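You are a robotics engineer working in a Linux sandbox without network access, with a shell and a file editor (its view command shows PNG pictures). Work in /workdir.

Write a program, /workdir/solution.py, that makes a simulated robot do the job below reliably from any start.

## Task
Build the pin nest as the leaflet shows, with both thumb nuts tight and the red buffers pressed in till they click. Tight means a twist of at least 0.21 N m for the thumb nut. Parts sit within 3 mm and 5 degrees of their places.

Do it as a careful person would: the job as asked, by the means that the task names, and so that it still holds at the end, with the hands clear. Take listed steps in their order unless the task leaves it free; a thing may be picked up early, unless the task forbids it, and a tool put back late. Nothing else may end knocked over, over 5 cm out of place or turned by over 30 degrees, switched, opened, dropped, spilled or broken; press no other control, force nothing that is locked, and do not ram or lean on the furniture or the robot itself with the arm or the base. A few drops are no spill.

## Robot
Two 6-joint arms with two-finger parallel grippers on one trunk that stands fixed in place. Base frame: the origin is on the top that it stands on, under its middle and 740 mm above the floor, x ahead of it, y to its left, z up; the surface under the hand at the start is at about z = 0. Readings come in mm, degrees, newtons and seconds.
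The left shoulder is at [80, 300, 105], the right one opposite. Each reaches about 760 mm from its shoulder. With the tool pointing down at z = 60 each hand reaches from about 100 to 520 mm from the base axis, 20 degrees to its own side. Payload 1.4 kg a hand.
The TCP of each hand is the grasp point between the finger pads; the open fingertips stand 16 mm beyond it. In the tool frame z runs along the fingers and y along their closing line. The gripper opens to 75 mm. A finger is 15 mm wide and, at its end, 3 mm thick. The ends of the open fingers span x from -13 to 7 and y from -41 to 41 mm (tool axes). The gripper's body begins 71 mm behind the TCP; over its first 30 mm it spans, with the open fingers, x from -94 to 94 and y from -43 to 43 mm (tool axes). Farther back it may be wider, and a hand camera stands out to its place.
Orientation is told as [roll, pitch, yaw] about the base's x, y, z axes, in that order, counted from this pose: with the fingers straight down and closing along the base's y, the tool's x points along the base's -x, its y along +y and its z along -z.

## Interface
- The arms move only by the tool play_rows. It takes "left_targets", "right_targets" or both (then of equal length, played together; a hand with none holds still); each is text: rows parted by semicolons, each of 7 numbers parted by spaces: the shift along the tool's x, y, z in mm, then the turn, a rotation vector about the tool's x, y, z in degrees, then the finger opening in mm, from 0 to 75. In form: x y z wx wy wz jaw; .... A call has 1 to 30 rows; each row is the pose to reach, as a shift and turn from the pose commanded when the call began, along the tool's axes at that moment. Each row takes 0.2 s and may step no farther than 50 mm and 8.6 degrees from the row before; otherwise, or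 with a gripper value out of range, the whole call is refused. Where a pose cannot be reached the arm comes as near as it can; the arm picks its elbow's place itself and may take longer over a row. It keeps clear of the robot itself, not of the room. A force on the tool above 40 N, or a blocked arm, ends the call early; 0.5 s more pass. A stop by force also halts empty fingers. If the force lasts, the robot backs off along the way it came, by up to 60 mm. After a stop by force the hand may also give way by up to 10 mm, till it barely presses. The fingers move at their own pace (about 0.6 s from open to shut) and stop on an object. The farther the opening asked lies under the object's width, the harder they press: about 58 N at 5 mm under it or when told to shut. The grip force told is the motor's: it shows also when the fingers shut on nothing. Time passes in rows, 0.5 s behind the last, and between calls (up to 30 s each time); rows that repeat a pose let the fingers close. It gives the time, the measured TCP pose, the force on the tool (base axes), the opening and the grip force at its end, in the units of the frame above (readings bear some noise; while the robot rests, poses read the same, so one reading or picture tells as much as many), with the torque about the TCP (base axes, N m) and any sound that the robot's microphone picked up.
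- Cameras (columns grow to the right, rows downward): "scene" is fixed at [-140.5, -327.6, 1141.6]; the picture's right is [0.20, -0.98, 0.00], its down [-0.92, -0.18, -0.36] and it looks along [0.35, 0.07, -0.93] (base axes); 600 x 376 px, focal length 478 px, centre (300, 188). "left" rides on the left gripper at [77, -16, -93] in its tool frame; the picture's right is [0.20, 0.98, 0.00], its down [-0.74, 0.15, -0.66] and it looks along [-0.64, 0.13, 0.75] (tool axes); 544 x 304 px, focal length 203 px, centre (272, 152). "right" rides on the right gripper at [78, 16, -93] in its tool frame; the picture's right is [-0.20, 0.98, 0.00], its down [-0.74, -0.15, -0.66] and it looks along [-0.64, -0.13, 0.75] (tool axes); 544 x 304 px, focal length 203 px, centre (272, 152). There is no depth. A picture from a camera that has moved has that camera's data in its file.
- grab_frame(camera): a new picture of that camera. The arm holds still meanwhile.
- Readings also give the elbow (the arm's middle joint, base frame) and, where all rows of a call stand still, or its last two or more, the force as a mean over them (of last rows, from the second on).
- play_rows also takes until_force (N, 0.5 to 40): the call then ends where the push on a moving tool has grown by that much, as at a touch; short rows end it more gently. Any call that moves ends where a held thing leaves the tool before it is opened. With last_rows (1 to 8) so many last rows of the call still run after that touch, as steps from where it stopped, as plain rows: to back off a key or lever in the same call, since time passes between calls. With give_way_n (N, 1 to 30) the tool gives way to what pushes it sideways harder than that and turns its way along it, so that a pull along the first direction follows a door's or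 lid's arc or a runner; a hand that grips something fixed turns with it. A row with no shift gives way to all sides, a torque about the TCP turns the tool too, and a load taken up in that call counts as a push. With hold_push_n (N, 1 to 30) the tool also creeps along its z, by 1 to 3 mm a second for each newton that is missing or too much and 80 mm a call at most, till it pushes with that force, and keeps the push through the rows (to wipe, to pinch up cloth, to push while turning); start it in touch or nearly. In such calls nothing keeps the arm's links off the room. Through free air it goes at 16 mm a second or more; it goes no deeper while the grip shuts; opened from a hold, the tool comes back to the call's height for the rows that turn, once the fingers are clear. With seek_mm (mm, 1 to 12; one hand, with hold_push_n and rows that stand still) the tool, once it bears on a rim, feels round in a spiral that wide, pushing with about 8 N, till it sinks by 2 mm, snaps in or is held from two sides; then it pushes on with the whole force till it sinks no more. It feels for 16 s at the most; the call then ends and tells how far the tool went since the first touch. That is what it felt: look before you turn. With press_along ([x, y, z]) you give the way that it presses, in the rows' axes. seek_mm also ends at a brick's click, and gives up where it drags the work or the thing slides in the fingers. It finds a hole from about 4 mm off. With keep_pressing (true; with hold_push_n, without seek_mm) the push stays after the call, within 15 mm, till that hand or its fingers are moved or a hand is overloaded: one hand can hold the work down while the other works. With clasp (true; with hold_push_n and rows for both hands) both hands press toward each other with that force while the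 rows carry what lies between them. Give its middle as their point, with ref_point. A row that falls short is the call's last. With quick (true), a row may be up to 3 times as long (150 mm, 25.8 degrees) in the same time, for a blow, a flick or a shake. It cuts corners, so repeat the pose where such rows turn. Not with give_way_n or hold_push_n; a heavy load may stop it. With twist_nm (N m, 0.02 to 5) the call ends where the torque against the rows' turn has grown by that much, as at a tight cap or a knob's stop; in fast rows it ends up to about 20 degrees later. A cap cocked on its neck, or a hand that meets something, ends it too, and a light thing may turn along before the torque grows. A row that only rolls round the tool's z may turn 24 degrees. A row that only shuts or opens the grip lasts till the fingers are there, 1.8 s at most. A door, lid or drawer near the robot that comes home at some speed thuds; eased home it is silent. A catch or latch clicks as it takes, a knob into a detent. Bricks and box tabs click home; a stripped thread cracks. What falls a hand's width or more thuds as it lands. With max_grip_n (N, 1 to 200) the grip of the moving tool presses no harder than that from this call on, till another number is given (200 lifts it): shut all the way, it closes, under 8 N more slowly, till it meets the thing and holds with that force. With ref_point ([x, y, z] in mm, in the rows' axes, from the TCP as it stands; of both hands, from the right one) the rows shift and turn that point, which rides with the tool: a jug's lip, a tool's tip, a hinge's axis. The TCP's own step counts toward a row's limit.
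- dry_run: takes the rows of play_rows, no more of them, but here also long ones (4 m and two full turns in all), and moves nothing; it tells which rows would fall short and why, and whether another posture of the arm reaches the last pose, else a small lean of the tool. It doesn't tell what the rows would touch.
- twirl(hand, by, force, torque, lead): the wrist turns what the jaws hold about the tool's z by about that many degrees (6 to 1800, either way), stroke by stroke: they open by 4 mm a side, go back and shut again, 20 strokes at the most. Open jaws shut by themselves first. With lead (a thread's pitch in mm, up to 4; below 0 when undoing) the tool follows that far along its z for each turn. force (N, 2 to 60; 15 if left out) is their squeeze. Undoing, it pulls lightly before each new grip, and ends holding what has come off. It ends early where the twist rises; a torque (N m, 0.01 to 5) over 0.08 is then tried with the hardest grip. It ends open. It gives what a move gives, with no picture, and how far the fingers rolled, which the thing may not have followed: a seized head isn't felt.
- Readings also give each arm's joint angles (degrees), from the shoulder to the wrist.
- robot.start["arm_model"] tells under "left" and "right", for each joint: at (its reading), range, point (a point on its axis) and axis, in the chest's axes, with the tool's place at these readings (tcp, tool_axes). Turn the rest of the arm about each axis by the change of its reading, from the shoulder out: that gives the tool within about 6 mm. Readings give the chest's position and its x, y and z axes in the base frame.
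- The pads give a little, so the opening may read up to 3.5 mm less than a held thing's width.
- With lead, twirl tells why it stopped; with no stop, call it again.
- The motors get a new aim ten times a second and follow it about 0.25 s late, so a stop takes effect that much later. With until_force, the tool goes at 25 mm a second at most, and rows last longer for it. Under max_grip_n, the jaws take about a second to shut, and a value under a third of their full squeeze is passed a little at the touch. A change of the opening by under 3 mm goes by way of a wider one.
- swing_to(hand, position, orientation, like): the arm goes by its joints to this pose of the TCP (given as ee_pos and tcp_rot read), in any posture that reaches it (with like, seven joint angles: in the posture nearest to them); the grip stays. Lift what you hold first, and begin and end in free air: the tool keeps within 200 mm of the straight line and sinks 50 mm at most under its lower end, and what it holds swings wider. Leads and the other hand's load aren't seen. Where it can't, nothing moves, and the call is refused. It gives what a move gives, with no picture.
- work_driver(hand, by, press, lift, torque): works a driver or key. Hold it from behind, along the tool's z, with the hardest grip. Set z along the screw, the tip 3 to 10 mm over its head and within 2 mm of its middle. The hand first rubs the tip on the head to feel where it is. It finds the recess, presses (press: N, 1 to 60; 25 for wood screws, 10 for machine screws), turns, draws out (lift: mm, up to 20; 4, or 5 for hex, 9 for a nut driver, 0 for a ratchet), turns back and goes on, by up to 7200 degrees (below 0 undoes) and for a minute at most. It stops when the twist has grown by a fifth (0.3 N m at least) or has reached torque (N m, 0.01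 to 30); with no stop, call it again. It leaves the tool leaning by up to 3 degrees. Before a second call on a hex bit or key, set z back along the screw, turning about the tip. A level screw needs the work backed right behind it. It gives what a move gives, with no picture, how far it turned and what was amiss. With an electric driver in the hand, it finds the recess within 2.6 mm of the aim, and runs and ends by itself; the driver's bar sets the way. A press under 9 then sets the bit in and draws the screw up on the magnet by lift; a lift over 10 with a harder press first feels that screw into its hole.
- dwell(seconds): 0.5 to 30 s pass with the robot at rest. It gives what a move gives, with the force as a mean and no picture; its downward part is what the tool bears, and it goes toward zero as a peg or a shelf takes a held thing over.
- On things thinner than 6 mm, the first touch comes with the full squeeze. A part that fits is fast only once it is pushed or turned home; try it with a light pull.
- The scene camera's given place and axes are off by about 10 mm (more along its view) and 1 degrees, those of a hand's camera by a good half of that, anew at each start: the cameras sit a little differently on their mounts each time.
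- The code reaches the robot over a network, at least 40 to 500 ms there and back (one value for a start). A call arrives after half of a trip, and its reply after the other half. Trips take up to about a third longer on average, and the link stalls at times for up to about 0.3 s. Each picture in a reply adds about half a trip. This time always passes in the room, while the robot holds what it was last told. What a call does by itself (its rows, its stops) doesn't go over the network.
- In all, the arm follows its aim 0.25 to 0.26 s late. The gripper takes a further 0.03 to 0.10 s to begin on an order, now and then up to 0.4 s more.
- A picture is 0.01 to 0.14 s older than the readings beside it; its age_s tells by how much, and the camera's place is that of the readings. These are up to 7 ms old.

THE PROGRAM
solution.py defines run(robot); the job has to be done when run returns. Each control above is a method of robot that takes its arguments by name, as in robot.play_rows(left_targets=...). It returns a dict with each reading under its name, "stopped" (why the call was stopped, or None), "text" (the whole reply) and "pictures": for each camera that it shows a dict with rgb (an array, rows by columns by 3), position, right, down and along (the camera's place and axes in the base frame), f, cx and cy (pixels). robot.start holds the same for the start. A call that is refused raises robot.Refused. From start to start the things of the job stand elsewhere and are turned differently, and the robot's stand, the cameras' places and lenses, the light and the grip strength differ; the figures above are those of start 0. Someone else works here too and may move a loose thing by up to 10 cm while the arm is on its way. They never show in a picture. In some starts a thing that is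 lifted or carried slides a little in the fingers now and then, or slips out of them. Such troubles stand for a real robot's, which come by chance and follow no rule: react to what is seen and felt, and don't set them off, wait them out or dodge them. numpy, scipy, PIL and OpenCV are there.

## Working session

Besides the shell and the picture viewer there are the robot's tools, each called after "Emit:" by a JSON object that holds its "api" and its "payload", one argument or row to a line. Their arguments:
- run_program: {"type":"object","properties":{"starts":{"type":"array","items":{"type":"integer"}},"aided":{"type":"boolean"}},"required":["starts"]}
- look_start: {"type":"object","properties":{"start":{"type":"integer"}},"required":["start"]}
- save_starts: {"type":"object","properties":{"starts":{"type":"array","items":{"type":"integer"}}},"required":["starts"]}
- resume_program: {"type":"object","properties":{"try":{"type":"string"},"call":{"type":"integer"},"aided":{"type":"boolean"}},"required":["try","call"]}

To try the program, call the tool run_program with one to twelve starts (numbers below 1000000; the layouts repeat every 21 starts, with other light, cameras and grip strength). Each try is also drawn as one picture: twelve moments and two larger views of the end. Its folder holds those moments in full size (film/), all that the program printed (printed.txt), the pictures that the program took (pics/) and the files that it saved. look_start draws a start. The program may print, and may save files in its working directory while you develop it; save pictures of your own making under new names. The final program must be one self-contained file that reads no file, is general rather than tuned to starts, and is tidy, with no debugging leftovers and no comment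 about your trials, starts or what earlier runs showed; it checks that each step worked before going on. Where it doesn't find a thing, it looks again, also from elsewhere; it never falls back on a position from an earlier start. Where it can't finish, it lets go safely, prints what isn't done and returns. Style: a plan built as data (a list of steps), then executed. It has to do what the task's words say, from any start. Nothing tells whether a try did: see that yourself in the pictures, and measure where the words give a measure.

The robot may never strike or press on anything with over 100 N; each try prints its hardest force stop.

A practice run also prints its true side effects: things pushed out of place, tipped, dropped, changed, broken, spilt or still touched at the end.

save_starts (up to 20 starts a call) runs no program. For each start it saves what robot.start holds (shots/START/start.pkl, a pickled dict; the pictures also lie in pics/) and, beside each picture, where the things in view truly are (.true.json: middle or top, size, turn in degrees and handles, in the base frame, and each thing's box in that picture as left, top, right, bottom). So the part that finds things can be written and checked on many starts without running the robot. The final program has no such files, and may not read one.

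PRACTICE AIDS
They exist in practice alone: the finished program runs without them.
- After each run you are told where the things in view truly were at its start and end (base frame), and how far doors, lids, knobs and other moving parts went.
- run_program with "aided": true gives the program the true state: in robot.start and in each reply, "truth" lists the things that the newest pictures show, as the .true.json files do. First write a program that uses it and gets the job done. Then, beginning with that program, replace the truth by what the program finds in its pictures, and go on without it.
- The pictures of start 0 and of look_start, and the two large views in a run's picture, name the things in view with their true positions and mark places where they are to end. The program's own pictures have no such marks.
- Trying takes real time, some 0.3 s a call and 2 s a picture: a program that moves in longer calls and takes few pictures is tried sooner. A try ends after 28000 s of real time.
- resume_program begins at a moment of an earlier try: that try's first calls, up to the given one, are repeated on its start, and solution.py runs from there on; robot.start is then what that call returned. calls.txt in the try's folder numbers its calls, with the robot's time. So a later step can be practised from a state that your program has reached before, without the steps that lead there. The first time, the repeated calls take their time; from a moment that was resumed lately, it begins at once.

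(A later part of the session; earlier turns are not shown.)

```bash
cd /workdir; cat src/c_vision.py src/d_calibration.py
```

```text
# ---------------------------------------------------------------- pictures and outline fitting

RAY_STEPS = np.array([1.5, 3, 5, 8, 11, 15, 20, 25, 31, 38, 45, 53, 62, 72, 85, 100])[:, None, None]
Fit = namedtuple("Fit", "pose information score seen")


def sample(image, pixels):
    return cv2.remap(image, pixels.astype(np.float32), None, cv2.INTER_LINEAR, borderMode=cv2.BORDER_REPLICATE)


def tint_of(rgb):
    """Warmth, greenness and lightness of each pixel, such that the wooden table reads 1, 0, 0."""
    red, green, blue = np.moveaxis(np.log(cv2.GaussianBlur(rgb.astype(np.float32), (0, 0), 0.7) + 6), 2, 0)
    tint = np.stack([red - blue, green - (red + blue) / 2, (red + green + blue) / 3], -1)
    woody = tint[(np.abs(tint[..., 0] - 0.55) < 0.27) & (np.abs(tint[..., 1] - 0.05) < 0.1) & (tint[..., 2] > 4)]
    wood = np.median(woody, 0) if len(woody) > 4000 else (0.5, 0.05, 4.75)
    tint[..., 0] /= wood[0]
    tint[..., 1] -= wood[1] * tint[..., 0]
    tint[..., 2] -= wood[2]
    return tint


def unlike_wood(tint):
    warmth, green = tint[..., 0], tint[..., 1]
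    return np.maximum(np.maximum((0.85 - warmth) / 0.3, (warmth - 1.5) / 0.5), np.abs(green) / 0.08 - 1).clip(0, 1)


class Picture:
    """A camera picture with the pose of its camera and a mask of what the gripper leaves free."""

    def __init__(self, rgb, focal, camera, dark_inside=False):
        self.rgb, self.focal, self.camera, self.dark_inside = rgb, focal, camera, dark_inside
        self.centre = (np.array(rgb.shape[1::-1]) - 1) / 2
        smooth = cv2.GaussianBlur(16 * np.sqrt(rgb.astype(np.float32)), (0, 0), 0.7)
        self.slopes = [cv2.Sobel(smooth, cv2.CV_32F, *order) / 8 for order in ((1, 0), (0, 1))]
        self.free = np.zeros(rgb.shape[:2], np.uint8)
        self.free[2:-2, 2:-2] = 1
        self.tint = tint_of(rgb)

    @property
    def eye(self):
        return self.camera[:3, 3]

    def project(self, points):
        local = into(self.camera, points)
        return local[..., :2] / np.maximum(local[..., 2:], 1e-3) * self.focal + self.centre

    def shows(self, pixels):
        rows, columns = self.free.shape
        pixels = (pixels + 0.5).clip(0, [columns - 1, rows - 1]).astype(int)
        return self.free[pixels[..., 1], pixels[..., 0]] > 0

    def mask_gripper(self, side, tool, jaw):
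        corners = self.project(out_of(tool, finger_corners(side, jaw))).astype(np.int32)
        rows, columns = self.free.shape
        body = np.array([[88, 304], [88, 262], [165, 236], [465, 236], [465, 304]], np.int32)
        if side > 0:
            body[:, 0] = columns - 1 - body[:, 0]
        covered = np.zeros_like(self.free)
        for polygon in (body, corners[[0, 1, 2, 3, 6, 5, 4]], corners[[7, 8, 9, 10, 11, 14, 13, 12]]):
            cv2.fillPoly(covered, [polygon], 1)
        for base, far in (corners[[3, 6]], corners[[11, 14]]):
            cv2.fillConvexPoly(covered, np.array([base, far, (far[0], rows), (base[0], rows)], np.int32), 1)
        self.free &= 1 - cv2.dilate(covered, np.ones((5, 5), np.uint8))

    def contour(self, shape, place):
        """The edge points of a shape that face the camera, with their pixels and normals."""
        eye = into(place, self.eye)
        edges = shape.edges(eye)
        if shape.reach:
            rays = edges[:, :3] + RAY_STEPS * unit(eye - edges[:, :3])
            edges = edges[shape.distance(rays).min(0) > -0.6]
        points = out_of(place, edges[:, :3])
        pixels = self.project(points)
        along = unit(self.project(points + 0.1 * edges[:, 3:] @ place[:3, :3].T) - pixels)
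        return points, pixels, along[:, ::-1] * [1, -1]

    def outline(self, shape, place, others=()):
        """The part of a contour that nothing covers, and its share of the whole."""
        points, pixels, normals = self.contour(shape, place)
        clear = self.shows(pixels)
        sight = unit(self.eye - place[:3, 3])
        for other in others if clear.any() else ():
            offset = other.middle - place[:3, 3]
            if length(offset - np.clip(offset @ sight, 0, 100) * sight) < shape.reach + other.shape.reach:
                clear &= other.distance(points + RAY_STEPS * unit(self.eye - points)).min(0) > 0.5
        return points[clear], pixels[clear], normals[clear], clear.mean()

    @cached_property
    def line_maps(self):
        """For eight directions, how clearly an edge runs that way near each pixel; -1 where nothing is shown."""
        along = [length(self.slopes[0] * np.cos(a) + self.slopes[1] * np.sin(a)) for a in np.arange(8) * np.pi / 8]
        clarity = [np.clip((along[k] - 0.7 * along[k - 4] - 1) / 6, 0, 1) for k in range(8)]
        cross = cv2.getStructuringElement(cv2.MORPH_CROSS, (3, 3))
        return np.int8([np.where(self.free, 100 * cv2.dilate(one.astype(np.float32), cross), -1) for one in clarity])

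    def shifted_scores(self, shape, place, shifts):
        """How much of a contour lies on edges for each shift of it; NaN where too little is shown."""
        points, _, normals = self.contour(shape, place)
        keep = slice(None, None, max(len(points) // 60, 1))
        directions = np.round(np.arctan2(normals[keep, 1], normals[keep, 0]) * 8 / np.pi).astype(int) % 8
        pixels = (self.project(points[keep] + shifts[:, None]) + 0.5).clip(0, 2 * self.centre).astype(int)
        values = self.line_maps[directions, pixels[..., 1], pixels[..., 0]]
        shown = (values >= 0).sum(1)
        return np.where(shown > 0.55 * len(directions), values.clip(0).sum(1) / (100 * shown + 300), np.nan)

    def edge_strength(self, pixels, normals):
        """Change of colour across each of the given lines, for pixels of shape (lines, samples, 2)."""
        across = sum(sample(self.slopes[k], pixels) * normals[:, k, None, None] for k in (0, 1))
        return -across.sum(2) / np.sqrt(3) if self.dark_inside else length(across)

    def nearest_edges(self, pixels, normals, reach):
        """Offset along each normal to the most likely edge, and that edge's strength."""
        offsets = np.arange(-reach - 0.5, reach + 0.6, 0.5)
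        strength = self.edge_strength(pixels[:, None] + normals[:, None] * offsets[:, None], normals)
        before, here, after = strength[:, :-2], strength[:, 1:-1], strength[:, 2:]
        peaks = np.where((here > before) & (here >= after), np.maximum(here, 0), 0)
        best = (np.sqrt(peaks) * np.exp(-0.5 * (offsets[1:-1] / reach) ** 2)).argmax(1)
        a, b, c, peak = (values[np.arange(len(best)), best] for values in (before, here, after, peaks))
        return offsets[best + 1] + 0.25 * ((a - c) / np.minimum(a - 2 * b + c, -1e-6)).clip(-1, 1), peak

    def sensitivity(self, points, normals, origin):
        """How far each edge point moves along its normal for a step of its shape about `origin`."""
        local = into(self.camera, points)
        depth = local[:, 2:]
        pull = np.hstack([normals, -np.sum(normals * local[:, :2], 1, keepdims=True) / depth]) * self.focal / depth
        pull = pull @ self.camera[:3, :3].T
        return np.hstack([pull, np.cross(points - origin, pull) * DEG])


def fit_outline(pictures, shape, guess, doubt, reaches=(4, 3, 2, 2), others=(), start=None):
    """Move a shape from `guess` (covariance `doubt`) till its outline lies on the edges in the pictures."""
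    place, prior = guess if start is None else start, np.linalg.inv(doubt)
    for reach in reaches:
        rows, shares = [], []
        for picture in pictures:
            points, pixels, normals, share = picture.outline(shape, place, others)
            shares.append(share)
            if len(points) > 5:
                offsets, strength = picture.nearest_edges(pixels, normals, reach)
                rows.append(np.c_[picture.sensitivity(points, normals, place[:3, 3]), offsets, strength])
        if not rows:
            return Fit(guess, np.zeros((6, 6)), 0.0, 0.0)
        rows = np.vstack(rows)
        slopes, offsets, trust = rows[:, :6], rows[:, 6], np.clip((rows[:, 7] - 1.5) / 7, 0, 1)
        step, astray = np.zeros(6), step_between(guess, place)
        for tolerance in np.array([1, 0.5, 0.3, 0.25]) * reach:
            weights = trust / (1 + ((offsets - slopes @ step) / tolerance) ** 2) / (0.4 * reach) ** 2
            information = slopes.T @ (slopes * weights[:, None])
            step = np.linalg.solve(information + prior, slopes.T @ (weights * offsets) - prior @ astray)
        place = nudged(place, step)
    score = np.mean(trust * np.exp(-0.5 * ((offsets - slopes @ step) / 0.8) ** 2))
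    return Fit(place, information, float(score), float(max(shares)))


def table_shifts(reach, spacing):
    line = np.arange(-reach, reach + 0.01, spacing)
    shifts = np.stack(np.meshgrid(line, line, [0.0]), -1).reshape(-1, 3)
    return shifts[length(shifts) <= reach + 0.01]


# ---------------------------------------------------------------- calibration

BACKLASH = np.array([0.18, 0.06, 0.0, 0.08, 0.12, 0.2])
VIEW_DOUBT = spread(1.0, 1.0, 0.8, 0.2, 0.2, 0.2)
Sighting = namedtuple("Sighting", "view thing relative information")


class ArmModel:
    """Where an arm and its camera truly are for given joint readings.

    The terms are six joint offsets, the shift and tilt of the foot, the sag of four joints
    and the step of the camera on its mount.
    """
    DEVIATIONS = np.array([1, 1, 2, 3, 2, 2.5, 10, 8, 5, 0.7, 0.7, 0.1, 0.25, 0.5, 1, 4, 4, 6, 0.5, 0.5, 0.5])

    def __init__(self, side, mount):
        self.side, self.told_mount, self.mount = side, mount, mount
        self.terms, self.deviations = np.zeros(21), self.DEVIATIONS.copy()

    def fit_mount(self, frames, jaw):
        """Find the camera on its mount from the outline of the fingers, which is the same in all frames."""
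        grey = np.median([np.minimum(frame["rgb"].mean(2), 125) for frame in frames], 0)
        picture = Picture(np.dstack([grey] * 3), frames[0]["f"], self.told_mount, dark_inside=True)
        to_tcp = lever(-self.told_mount[:3, 3])
        fit = fit_outline([picture], Fingers(self.side, jaw), pose(), to_tcp @ spread(*self.DEVIATIONS[15:]) @ to_tcp.T,
                          (18, 14, 10, 6, 4, 3, 2, 2, 2))
        if fit.score > 0.6:
            self.mount = inverse(fit.pose) @ self.told_mount
            self.deviations[15:] = [0.1, 0.1, 0.1, 0.02, 0.02, 0.02]
        return fit.score > 0.6

    def foot(self, terms):
        return pose(arm_foot(self.side) + terms[6:9], rot_x(terms[9]) @ rot_y(terms[10])) @ pose(-arm_foot(self.side))

    def bend(self, torques, terms):
        return terms[:6] + np.r_[0, terms[11:15], 0] * torques

    def tool(self, joints):
        bend = self.bend(weight_torques(self.side, joints), self.terms)
        return self.foot(self.terms) @ tool_at(self.side, joints + bend)

    def camera(self, joints):
        return self.tool(joints) @ nudged(self.mount, self.terms[15:])

    def joints(self, tool):
        """The readings at which the tool is truly at this pose."""
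        true = joints_for(self.side, inverse(self.foot(self.terms)) @ tool)
        return true - self.bend(weight_torques(self.side, true - self.terms[:6]), self.terms)

    def camera_slopes(self, joints):
        """The camera's step per unit of each term."""
        camera, tool = self.camera(joints), self.tool(joints)
        by_joint = np.array([step_between(camera, self.camera(joints + 0.1 * row)) / 0.1 for row in np.eye(6)]).T
        by_foot = lever(camera[:3, 3] - arm_foot(self.side))[:, :5]
        by_sag = (by_joint * weight_torques(self.side, joints))[:, 1:5]
        return np.hstack([by_joint, by_foot, by_sag, np.kron(np.eye(2), tool[:3, :3])])


class View(Picture):
    """A hand camera's picture, tied to the joint readings it was taken at."""

    def __init__(self, frame, model, joints, jaw):
        super().__init__(frame["rgb"], frame["f"], model.camera(joints))
        self.model, self.joints, self.error = model, joints, np.zeros(6)
        self.mask_gripper(model.side, model.tool(joints), jaw)

    def doubt_at(self, point, doubt=VIEW_DOUBT):
        """What the doubt in the camera's pose means for a thing at this point."""
        to_point = lever(point - self.eye)
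        return to_point @ doubt @ to_point.T

    def sighting(self, thing, fit):
        floor = spread(0.3, 0.3, 0.5, 0.1, 0.1, 0.1)
        information = np.linalg.solve(np.eye(6) + fit.information @ floor, fit.information)
        return Sighting(self, thing, inverse(self.camera) @ fit.pose, information)


def resting_prior(thing):
    """What lying on the table says about a thing's pose: its step from there and the information on that."""
    axis = thing.pose[:3, 2]
    tilt = np.cross(UP, axis) / DEG
    height = KEEPER_REST if thing.shape is KEEPER else 0
    if lean_of(thing.pose) > 20:
        return np.zeros(6), np.linalg.inv(spread(30, 30, 5, 10, 10, 10))
    return np.r_[0, 0, thing.place[2] - height, tilt], np.linalg.inv(spread(100, 100, 0.3, 0.1, 0.1, 30))


def adjust(models, sightings, rounds=4):
    """Fit the arms' terms, the views' own errors and the things' poses to all sightings at once."""
    views = list(dict.fromkeys(sighting.view for sighting in sightings))
    things = list(dict.fromkeys(sighting.thing for sighting in sightings))
    sizes = [21] * len(models) + [6] * (len(views) + len(things))
    slots = dict(zip([*models, *views, *things], np.split(np.arange(sum(sizes)), np.cumsum(sizes)[:-1])))
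    for turn in range(rounds):
        normal, pull = np.zeros((sum(sizes), sum(sizes))), np.zeros(sum(sizes))

        def add(owners, slopes, miss, information):
            where = np.concatenate([slots[owner] for owner in owners])
            normal[np.ix_(where, where)] += slopes.T @ information @ slopes
            pull[where] -= slopes.T @ information @ miss

        for model in models:
            add([model], np.eye(21), model.terms, np.diag(model.deviations ** -2.0))
        for view in views:
            add([view], np.eye(6), view.error, np.linalg.inv(VIEW_DOUBT))
        for thing in things:
            add([thing], np.eye(6), *resting_prior(thing))
        camera_slopes = {view: view.model.camera_slopes(view.joints) for view in views}
        for view, thing, relative, information in sightings:
            miss = step_between(thing.pose, view.camera @ relative)
            to_thing = lever(thing.place - view.eye)
            weight = 1 / (1 + miss @ information @ miss / 25) if turn else 1
            slopes = np.hstack([to_thing @ camera_slopes[view], to_thing, -np.eye(6)])
            add([view.model, view, thing], slopes, miss, weight * information)
        step = np.linalg.solve(normal, pull)
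        for model in models:
            model.terms += step[slots[model]]
        for view in views:
            view.error = view.error + step[slots[view]]
            view.camera = nudged(view.model.camera(view.joints), view.error)
        for thing in things:
            thing.pose = nudged(thing.pose, step[slots[thing]])
```

```bash
cd /workdir; cat src/e_finding.py src/f_scene.py
```

```text
# ---------------------------------------------------------------- finding things

KEEPER_REST = 16.0
PLATES = {"base": BASE, "keeper": KEEPER, "holder": HOLDER}
ROUGH_VIEW_DOUBT = spread(12, 12, 8, 3, 3, 3)


class Grid:
    """Square cells over the part of the table that the hands can reach."""
    CORNER, SIZE = np.array([-120.0, -920.0]), np.array([800, 1840])

    def __init__(self, cell):
        self.cell = cell
        self.shape = tuple(self.SIZE // cell)
        self.points = self.place(np.stack(np.indices(self.shape), -1))

    def place(self, cells):
        flat = self.CORNER + np.asarray(cells) * self.cell
        return np.concatenate([flat, 0 * flat[..., :1]], -1)

    def cells(self, points):
        cells = ((points[..., :2] - self.CORNER) / self.cell + 0.5).astype(int).clip(0, np.array(self.shape) - 1)
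        return cells[..., 0], cells[..., 1]

    def seen_by(self, picture, height, slant=1.7):
        """A window of cells under a picture, the tint shown for each at this height, and where one is shown."""
        span = slant * picture.eye[2]
        (x0, x1), (y0, y1) = self.cells(picture.eye + [[-span], [span]])
        window = np.s_[x0:x1 + 1, y0:y1 + 1]
        points = (self.points + height * UP)[window]
        pixels = picture.project(points).clip(-10, 1000)
        return window, sample(picture.tint, pixels), picture.shows(pixels) & (length((points - picture.eye)[..., :2]) < span)


COARSE, FINE = Grid(5), Grid(2)


def plate_guess(view, shape):
    """Where a plate's footprint best matches what is not wood in one view."""
    rest = KEEPER_REST * (shape is KEEPER)
    window, tint, shown = COARSE.seen_by(view, rest + shape.height / 2)
    likeness = (-0.8 - tint[..., 0]).clip(0, 0.5) * 2 if shape is KEEPER else unlike_wood(tint) * (tint[..., 0] > -1)
    evidence = np.zeros(COARSE.shape, np.float32)
    evidence[window] = shown * (2 * likeness - 1)
    patch = np.stack(np.indices((61, 61)) - 30, -1) * COARSE.cell
    best = (0, None)
    for yaw in range(-90, 90, 6):
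        depth = shape.section.distance(*np.moveaxis(patch @ rot_z(yaw)[:2, :2], -1, 0))
        inner, outer = depth < -2, (depth > 5) & (depth < 20)
        match = cv2.filter2D(evidence, -1, (inner / inner.sum() - outer / outer.sum()) / 2, borderType=cv2.BORDER_CONSTANT)
        if match.max() > best[0]:
            best = match.max(), pose(COARSE.place(np.unravel_index(match.argmax(), match.shape)) + rest * UP, rot_z(yaw))
    return best


def spot_plate(view, shape):
    """Find a plate in a view whose camera pose is only roughly known."""
    match, guess = plate_guess(view, shape)
    if match < 0.5:
        return None
    doubt = view.doubt_at(guess[:3, 3], ROUGH_VIEW_DOUBT) + spread(10, 10, 1, 0.1, 0.1, 5)
    fit = fit_outline([view], shape, guess, doubt, (10, 8, 6, 4, 3, 2, 2))
    return fit if fit.score > 0.62 and fit.seen > 0.5 else None


def find_keeper(views, others):
    """Look for the keeper wherever it has come to lie, level or not."""
    guesses = sorted(((*plate_guess(view, KEEPER), view) for view in views), key=lambda guess: -guess[0])[:3]
    tips = [np.eye(3), rot_x(11), rot_x(-11), rot_y(16), rot_y(-16)]
    fits = []
    for (match, guess, view), height, tip in itertools.product(guesses, (2, 18, 36, 58), tips):
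        if match > 0.3:
            place = view.eye + (guess[:3, 3] - view.eye) * (view.eye[2] - height) / (view.eye[2] - KEEPER_REST)
            start = pose(place, guess[:3, :3] @ tip)
            fits.append(fit_outline([view], KEEPER, start, spread(10, 10, 10, 8, 8, 5), (10, 8, 6, 4, 3, 2, 2), others))
    best = max(fits, key=lambda fit: fit.score * min(fit.seen, 0.5), default=None)
    if best is None or best.score < 0.55:
        return []
    place = fit_outline(near_views(views, best.pose[:3, 3], 4), KEEPER, best.pose, spread(4, 4, 4, 3, 3, 2), others=others).pose
    return [Thing("keeper", KEEPER, place)]


def turned_like(place, other, period):
    """The same pose of a symmetric plate, taken at the turn nearest to another one."""
    turn = heading(other[:, 0]) - heading(place[:, 0])
    return place @ pose(axes=rot_z(period * round(turn / period)))


def find_plates(views):
    """The plates that the views show, and the sightings that agree on them."""
    plates, sightings = {}, []
    for kind, shape in PLATES.items():
        fits = [(view, fit) for view in views if (fit := spot_plate(view, shape))]
        if not fits:
            continue
        groups = [[pair for pair in fits if length((pair[1].pose - fit.pose)[:3, 3]) < 70] for _, fit in fits]
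        group = max(groups, key=lambda group: sum(fit.score - 0.5 for _, fit in group))
        plates[kind] = Thing(kind, shape, max((fit for _, fit in group), key=lambda fit: fit.score * fit.seen).pose)
        for view, fit in group:
            place = turned_like(fit.pose, plates[kind].pose, 90 if shape is HOLDER else 180)
            sightings.append(view.sighting(plates[kind], fit._replace(pose=place)))
    return plates, sightings


def sightings_of(things, views, others, slack):
    """Sightings of known things in views whose poses are good to about `slack` times the usual doubt."""
    found = []
    for view, thing in itertools.product(views, things):
        rest = [other for other in others if other is not thing]
        if length(thing.place - view.eye) > 700 or view.outline(thing.shape, thing.pose, rest)[3] < 0.35:
            continue
        reaches = (6, 4, 3, 2, 2) if slack > 1 else (3, 2, 2)
        fit = fit_outline([view], thing.shape, thing.pose, view.doubt_at(thing.place) * (2 * slack) ** 2, reaches, rest)
        if fit.score > 0.55:
            found.append(view.sighting(thing, fit))
    return found


def resting(shape, lean):
    """The pose of a part that leans by this much, touches the table and has its middle over the origin."""
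    centred = pose(axes=rot_y(lean)) @ pose((0, 0, -shape.height / 2))
    return raised(centred, -out_of(centred, shape.skin)[:, 2].min())


def ramp(values, none, full):
    return np.clip((values - none) / (full - none), 0, 1)


Kind = namedtuple("Kind", "shape colour colour_heights leans")
KINDS = {
    "brass pin": Kind(PIN, lambda t: ramp(t[..., 0], 1.3, 1.7) * ramp(t[..., 1], -0.12, -0.05),
                      (30, 40, 50), (0, 99)),
    "steel pin": Kind(PIN, lambda t: ramp(t[..., 0], 0.95, 0.65) * ramp(t[..., 0], -0.7, -0.3),
                      (45, 58, 68), (0, 99)),
    "sleeve": Kind(SLEEVE, lambda t: ramp(t[..., 0], 0.8, 0.5) * ramp(t[..., 2], -0.5, -0.1),
                   (12,), (0, 90)),
    "nut": Kind(NUT, lambda t: ramp(t[..., 0], 0.9, 0.6) * ramp(t[..., 2], 0.1, -0.25),
                (14,), (0, 180, 90)),
    "buffer": Kind(BUFFER, lambda t: ramp(t[..., 0], 0.8, 1.2) * ramp(t[..., 1], -0.12, -0.25),
                   (20, 26), (0, 94, 180)),
}


def robot_parts():
    feet = [pose(arm_foot(side) * [1, 1, 0]) for side in SIDES.values()]
    return ([Thing("mounting plate", MOUNTING_PLATE, foot) for foot in feet]
            + [Thing("arm", ARM_FOOT, foot) for foot in feet] + [Thing("mast", MAST, pose())])


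def floor_under(points, things):
    """Height of the table, or of a plate among the things, under each point."""
    floor = np.zeros(points.shape[:-1])
    for thing in things:
        if thing.shape in (BASE, HOLDER, MOUNTING_PLATE, KEEPER):
            x, y, _ = np.moveaxis(into(thing.pose, points), -1, 0)
            on_it = thing.shape.footprint.distance(x, y) < 0
            floor[on_it] = np.maximum(floor[on_it], thing.place[2] + thing.shape.height)
    return floor


def fused(views, feature, heights):
    """Mean over the views of a feature of the tint that they show for each cell, and how many show it."""
    total, count = np.zeros(FINE.shape), np.zeros(FINE.shape)
    for view in views:
        window, tint, shown = FINE.seen_by(view, heights)
        total[window] += feature(tint) * shown
        count[window] += shown
    return total / np.maximum(count, 1), count


def blurred(cells, radius):
    return cv2.GaussianBlur(cells.astype(np.float32), (0, 0), radius / FINE.cell)


def near_views(views, point, most=7):
    inside = [view for view in views if np.all(np.abs(view.project(point) - view.centre) < view.centre + 40)]
    return sorted(inside, key=lambda view: length(view.eye - point) + 200 * (not view.shows(view.project(point))))[:most]


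def upper_mean(scores):
    """Mean of the better part of the scores along the first axis, as some views may be blocked."""
    ranked = -np.sort(-scores, 0)
    weights = np.isfinite(ranked) * np.exp(-np.arange(len(ranked)) / 3).reshape(-1, *[1] * (ranked.ndim - 1))
    return np.nansum(ranked * weights, 0) / (weights.sum(0) + 0.1)


def sweep(views, shape, rests, points, most):
    """The best poses of a shape, tried in each of its resting poses at each of the points."""
    scores, postures = np.zeros(len(points)), np.zeros(len(points), int)
    tiles = points[:, :2] // 80 @ [1000, 1]
    for tile in np.unique(tiles):
        members = np.flatnonzero(tiles == tile)
        centre = points[members].mean(0)
        chosen = near_views(views, centre, 7 if len(rests) == 1 else 4)
        if chosen:
            tried = upper_mean(np.array([[view.shifted_scores(shape, pose(centre) @ rest, points[members] - centre)
                                          for rest in rests] for view in chosen]))
            scores[members], postures[members] = tried.max(0), tried.argmax(0)
    found = []
    while len(found) < most and scores.max(initial=0) > 0.25:
        best = scores.argmax()
        found.append(pose(points[best]) @ rests[postures[best]])
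        scores[length(points - points[best]) < 0.7 * shape.radius] = 0
    return found


def resting_doubt(place, shift):
    """Covariance for a part that rests on something and may be `shift` off."""
    if abs(place[2, 2]) > 0.95:
        return spread(shift, shift, 0.7, 0.3, 0.3, 0.3)
    return spread(shift, shift, 1.2, 2, 2, 8)


def colour_match(view, kind, place):
    """How much of the part's surface has its colour in a view."""
    shape = kind.shape
    radii = 0.7 * np.interp(kind.colour_heights, shape.profile[:, 1], shape.profile[:, 0])
    spots = np.vstack([ring_points((0, 0, z), radius, 9)[:, :3] for z, radius in zip(kind.colour_heights, radii)])
    pixels = view.project(out_of(place, spots))
    shown = view.shows(pixels)
    return kind.colour(sample(view.tint, pixels[None])[0])[shown].mean() if shown.any() else 0.0


def wood_around(view, shape, place):
    """How much of the ground round a part is bare table in a view."""
    pixels = view.project(ring_points(out_of(place, shape.height / 2 * UP) * [1, 1, 0], shape.radius + 8, 6)[:, :3])
    return np.mean(1 - unlike_wood(sample(view.tint, pixels[None])))


def judge(views, kind, place, others):
    """How surely the views show a part at this pose, from 0 to 1."""
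    on_table = floor_under(place[:3, 3][None], others)[0] == 0
    scores = [np.nan]
    for view in views:
        fit = fit_outline([view], kind.shape, place, view.doubt_at(place[:3, 3]), (2, 2), others)
        if fit.seen > 0.45:
            ground = ramp(wood_around(view, kind.shape, place), -0.25, 0.25) if on_table else 0.9
            scores.append(fit.score * ground * ramp(colour_match(view, kind, fit.pose), 0.05, 0.6))
    return float(upper_mean(np.array(scores)))


def find_parts(views, wanted, known, region=True):
    """Look for loose parts in the views: `wanted` tells how many of each kind, `known` what else is there."""
    floor = floor_under(FINE.points, known)
    foreign, count = fused(views, unlike_wood, 12)
    in_reach = np.min([length(FINE.points - arm_foot(side)) for side in SIDES.values()], 0) < 640
    vacant = region & in_reach & (count > 0) & ((blurred(foreign, 20) < 0.7) | (floor > 0))
    vacant[::2, ::2] = vacant[1::2, 1::2] = False
    found = []
    for turn, (name, kind) in itertools.product(range(3), KINDS.items()):
        number = wanted[name] - sum(thing.kind == name for thing in found)
        if number <= 0 or turn >= len(kind.leans):
            continue
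        others, on_its_side = [*known, *found], kind.leans[turn] % 180 > 0
        rests = [pose(axes=rot_z(yaw)) @ resting(kind.shape, kind.leans[turn]) for yaw in range(0, 360, 12 if on_its_side else 360)]
        heights = [kind.shape.radius] if on_its_side else kind.colour_heights
        coloured = blurred(np.mean([fused(views, kind.colour, floor[..., None] + z)[0] for z in heights], 0), 4)
        cells = vacant & (coloured > (0.45 if on_its_side else 0.25))
        points = FINE.points[cells] + floor[cells, None] * UP
        for other in others:
            points = points[other.distance(points + 9 * UP) > 0.45 * kind.shape.radius]
        candidates = []
        for guess in sweep(views, kind.shape, rests, points, number + 10):
            chosen = near_views(views, guess[:3, 3])
            place = fit_outline(chosen, kind.shape, guess, resting_doubt(guess, 3), (3, 3, 2, 2), others).pose
            candidates.append((judge(chosen, kind, place, others), Thing(name, kind.shape, place)))
        for sureness, thing in sorted(candidates, key=lambda candidate: -candidate[0]):
            if number and sureness > 0.55 and all(other.distance(thing.middle) > 4 for other in found):
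                found.append(thing)
                number -= 1
    return found


# ---------------------------------------------------------------- what is known of the room

class Trouble(Exception):
    """A step did not work; `place` tells where to look, if that is not at the hand."""

    def __init__(self, text, place=None):
        super().__init__(text)
        self.place = place


class Stopped(Trouble):
    """The robot ended a move by itself."""


def shape_of(kind):
    return KEEPER if kind == "keeper" else KINDS[kind].shape


class Scene:
    """The things on the table, and a height map of whatever else stands there."""

    def __init__(self, models):
        self.models, self.things, self.sightings = models, robot_parts(), []
        self.base, self.fitted, self.last_seen, self.setbacks = None, {}, {}, 0
        self.clutter, self.surveyed = np.zeros(FINE.shape), np.zeros(FINE.shape, bool)

    def named(self, *kinds):
        return [thing for thing in self.things if thing.kind in kinds]

    def loose(self, *kinds):
        return [thing for thing in self.named(*kinds) if thing not in self.fitted.values()]

    def place_of(self, seat):
        return self.base.pose @ pose((*seat.spot, seat.rest))

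    def missing(self):
        """How many parts of each kind are not accounted for."""
        return Counter(seat.kind for seat in SEATS) - Counter(thing.kind for thing in self.things)

    def besides(self, *left_out):
        return [thing for thing in self.things if thing not in left_out]

    def calibrate(self, views):
        """Find the plates in the views and calibrate the arms on them; tells whether that worked."""
        plates, sightings = find_plates(views)
        if "base" not in plates or {sighting.view.model for sighting in sightings} != set(self.models):
            return False
        for slack in (3, 1, 0):
            adjust(self.models, sightings)
            for view in views:
                view.camera = nudged(view.model.camera(view.joints), view.error)
            if slack:
                sightings = sightings_of(plates.values(), views, self.things, slack)
        self.base = base = plates["base"]
        self.things += plates.values()
        ways = [base.pose, base.pose @ pose(axes=rot_z(180))]
        base.pose = max(ways, key=lambda way: sum(fit_outline([s.view], BASE, way, s.view.doubt_at(base.place), (2, 2)).score
                                                  for s in sightings if s.thing is base))
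        self.things += [Thing("stud", STUD, base.pose @ pose((*place, BASE.height))) for place in STUD_PLACES]
        if "keeper" in plates:
            self.things.append(Thing("plate rest", PLATE_REST, raised(plates["keeper"].pose, -KEEPER_REST)))
        self.sightings = sightings_of(plates.values(), views, self.things, 1)
        adjust(self.models, self.sightings)
        return True

    def forget(self, thing):
        self.things.remove(thing)
        self.fitted = {seat: other for seat, other in self.fitted.items() if other is not thing}
        self.last_seen[thing.kind] = thing.middle

    def seen_again(self, thing, views):
        """The pose in which the views show a known thing, or None if they show that it has gone."""
        chosen, others = near_views(views, thing.place), self.besides(thing)
        chosen = [view for view in chosen if view.outline(thing.shape, thing.pose, others)[3] > 0.45]
        if len(chosen) < 2:
            return thing.pose
        fit = fit_outline(chosen, thing.shape, thing.pose, resting_doubt(thing.pose, 3), others=others)
        if thing.kind in KINDS:
            sureness = judge(chosen, KINDS[thing.kind], fit.pose, others)
        else:
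            sureness = max(fit_outline([view], thing.shape, fit.pose, view.doubt_at(thing.place), (3, 2, 2), others).score
                           for view in chosen)
        print("   check", thing.kind, thing.middle, len(chosen), "%.2f" % sureness, step_between(thing.pose, fit.pose)[:3])  #D
        moved = length(step_between(thing.pose, fit.pose)[:2]) > 6
        return None if sureness < 0.45 + 0.15 * moved else fit.pose if moved else thing.pose

    def follow_base(self, views):
        """If the base has been pushed, take note of that for all that is on it."""
        found = None if self.seen_again(self.base, views) is self.base.pose else find_plates(views)[0].get("base")
        if found and length(found.place - self.base.place) < 130:
            move = turned_like(found.pose, self.base.pose, 180) @ inverse(self.base.pose)
            for thing in (self.base, *self.named("stud"), *self.fitted.values()):
                thing.pose = move @ thing.pose

    def find_in_seats(self, views):
        """Look for missing parts in the holes and on the studs, where they may have fallen."""
        for seat, name in itertools.product(SEATS, KINDS):
            if name in self.missing() and shape_of(name) is shape_of(seat.kind) and seat not in self.fitted:
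                places = [raised(self.place_of(seat), height) for height in np.arange(0, seat.caught - seat.rest + 1, 2.5)]
                scores = [judge(near_views(views, place[:3, 3]), KINDS[name], place, self.things) for place in places]
                if max(scores) > 0.6:
                    self.things.append(Thing(name, shape_of(name), places[np.argmax(scores)]))

    def note_seated(self):
        """Count the loose parts that sit in a seat of their kind as fitted."""
        for seat in SEATS:
            for thing in self.loose(seat.kind):
                offset = into(self.place_of(seat), thing.place)
                slack = 10 if thing.shape is NUT else 2.8
                if seat not in self.fitted and length(offset[:2]) < 2.5 and abs(offset[2]) < slack and lean_of(thing.pose) < 2.5:
                    self.fitted[seat] = thing

    def take_stock(self, views, region=True):
        """Check the parts that may have moved, forget those that have gone, and look for all that are missing."""
        for thing in self.loose(*KINDS, "keeper") + [self.fitted[seat] for seat in NUT_SEATS + BUFFER_SEATS if seat in self.fitted]:
            if (place := thing.pose if thing.fastened else self.seen_again(thing, views)) is None:
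                self.forget(thing)
            else:
                thing.pose = place
        if "keeper" in self.missing():
            self.things += find_keeper(views, self.things)
        self.find_in_seats(views)
        self.things += find_parts(views, self.missing(), self.things, region)
        self.note_seated()

    def map_clutter(self, views):
        """Give a height to all that is neither table nor a known thing: low if it is small, sloping up if large."""
        foreign, count = fused(views, unlike_wood, 12)
        self.surveyed = count > 0
        taken = (foreign > 0.75) & self.surveyed
        for thing in self.things:
            level = FINE.points + thing.middle[2] * UP * (thing.shape.height < 100) + UP
            taken &= thing.distance(level) > 14
        taken = cv2.morphologyEx(taken.astype(np.uint8), cv2.MORPH_OPEN, np.ones((4, 4), np.uint8))
        taken = cv2.morphologyEx(taken, cv2.MORPH_CLOSE, np.ones((9, 9), np.uint8))
        depth = cv2.distanceTransform(taken, cv2.DIST_L2, 5) * FINE.cell
        labels = cv2.connectedComponents(taken)[1]
        large = np.isin(labels, labels[depth > 62])
        swept = np.min([length((FINE.points - arm_foot(side))[..., :2]) for side in SIDES.values()], 0) < 430
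        self.clutter = np.where(large, np.clip(2.9 * depth - 18, 0, np.where(swept, 130, 270)), 30.0 * taken)
        self.clutter = cv2.dilate(self.clutter, np.ones((3, 3), np.uint8))

    def clearance(self, points, ignore=()):
        """The least distance of the points from the things and the clutter, up to 25 mm."""
        heights = self.clutter[FINE.cells(points)]
        least = np.min(np.where(heights > 0, points[:, 2] - heights, 25), initial=25)
        low, high = points.min(0), points.max(0)
        for thing in self.besides(*ignore):
            middle, span = thing.middle, thing.shape.reach + 25
            if np.all(middle > low - span) and np.all(middle < high + span):
                near = points[np.abs(points - middle).max(1) < span]
                least = np.min(thing.distance(near), initial=least)
        return float(least)

    def free_spots(self, radius, ignore=()):
        """Places on the table with bare wood all round them."""
        spots = np.array(list(itertools.product(range(130, 440, 25), range(-650, 651, 25), [0.0])))
        patch = table_shifts(radius, 12) + 5 * UP
        return [spot for spot in spots if self.surveyed[FINE.cells(spot + patch)].all() and self.clearance(spot + patch, ignore) > 8]
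```

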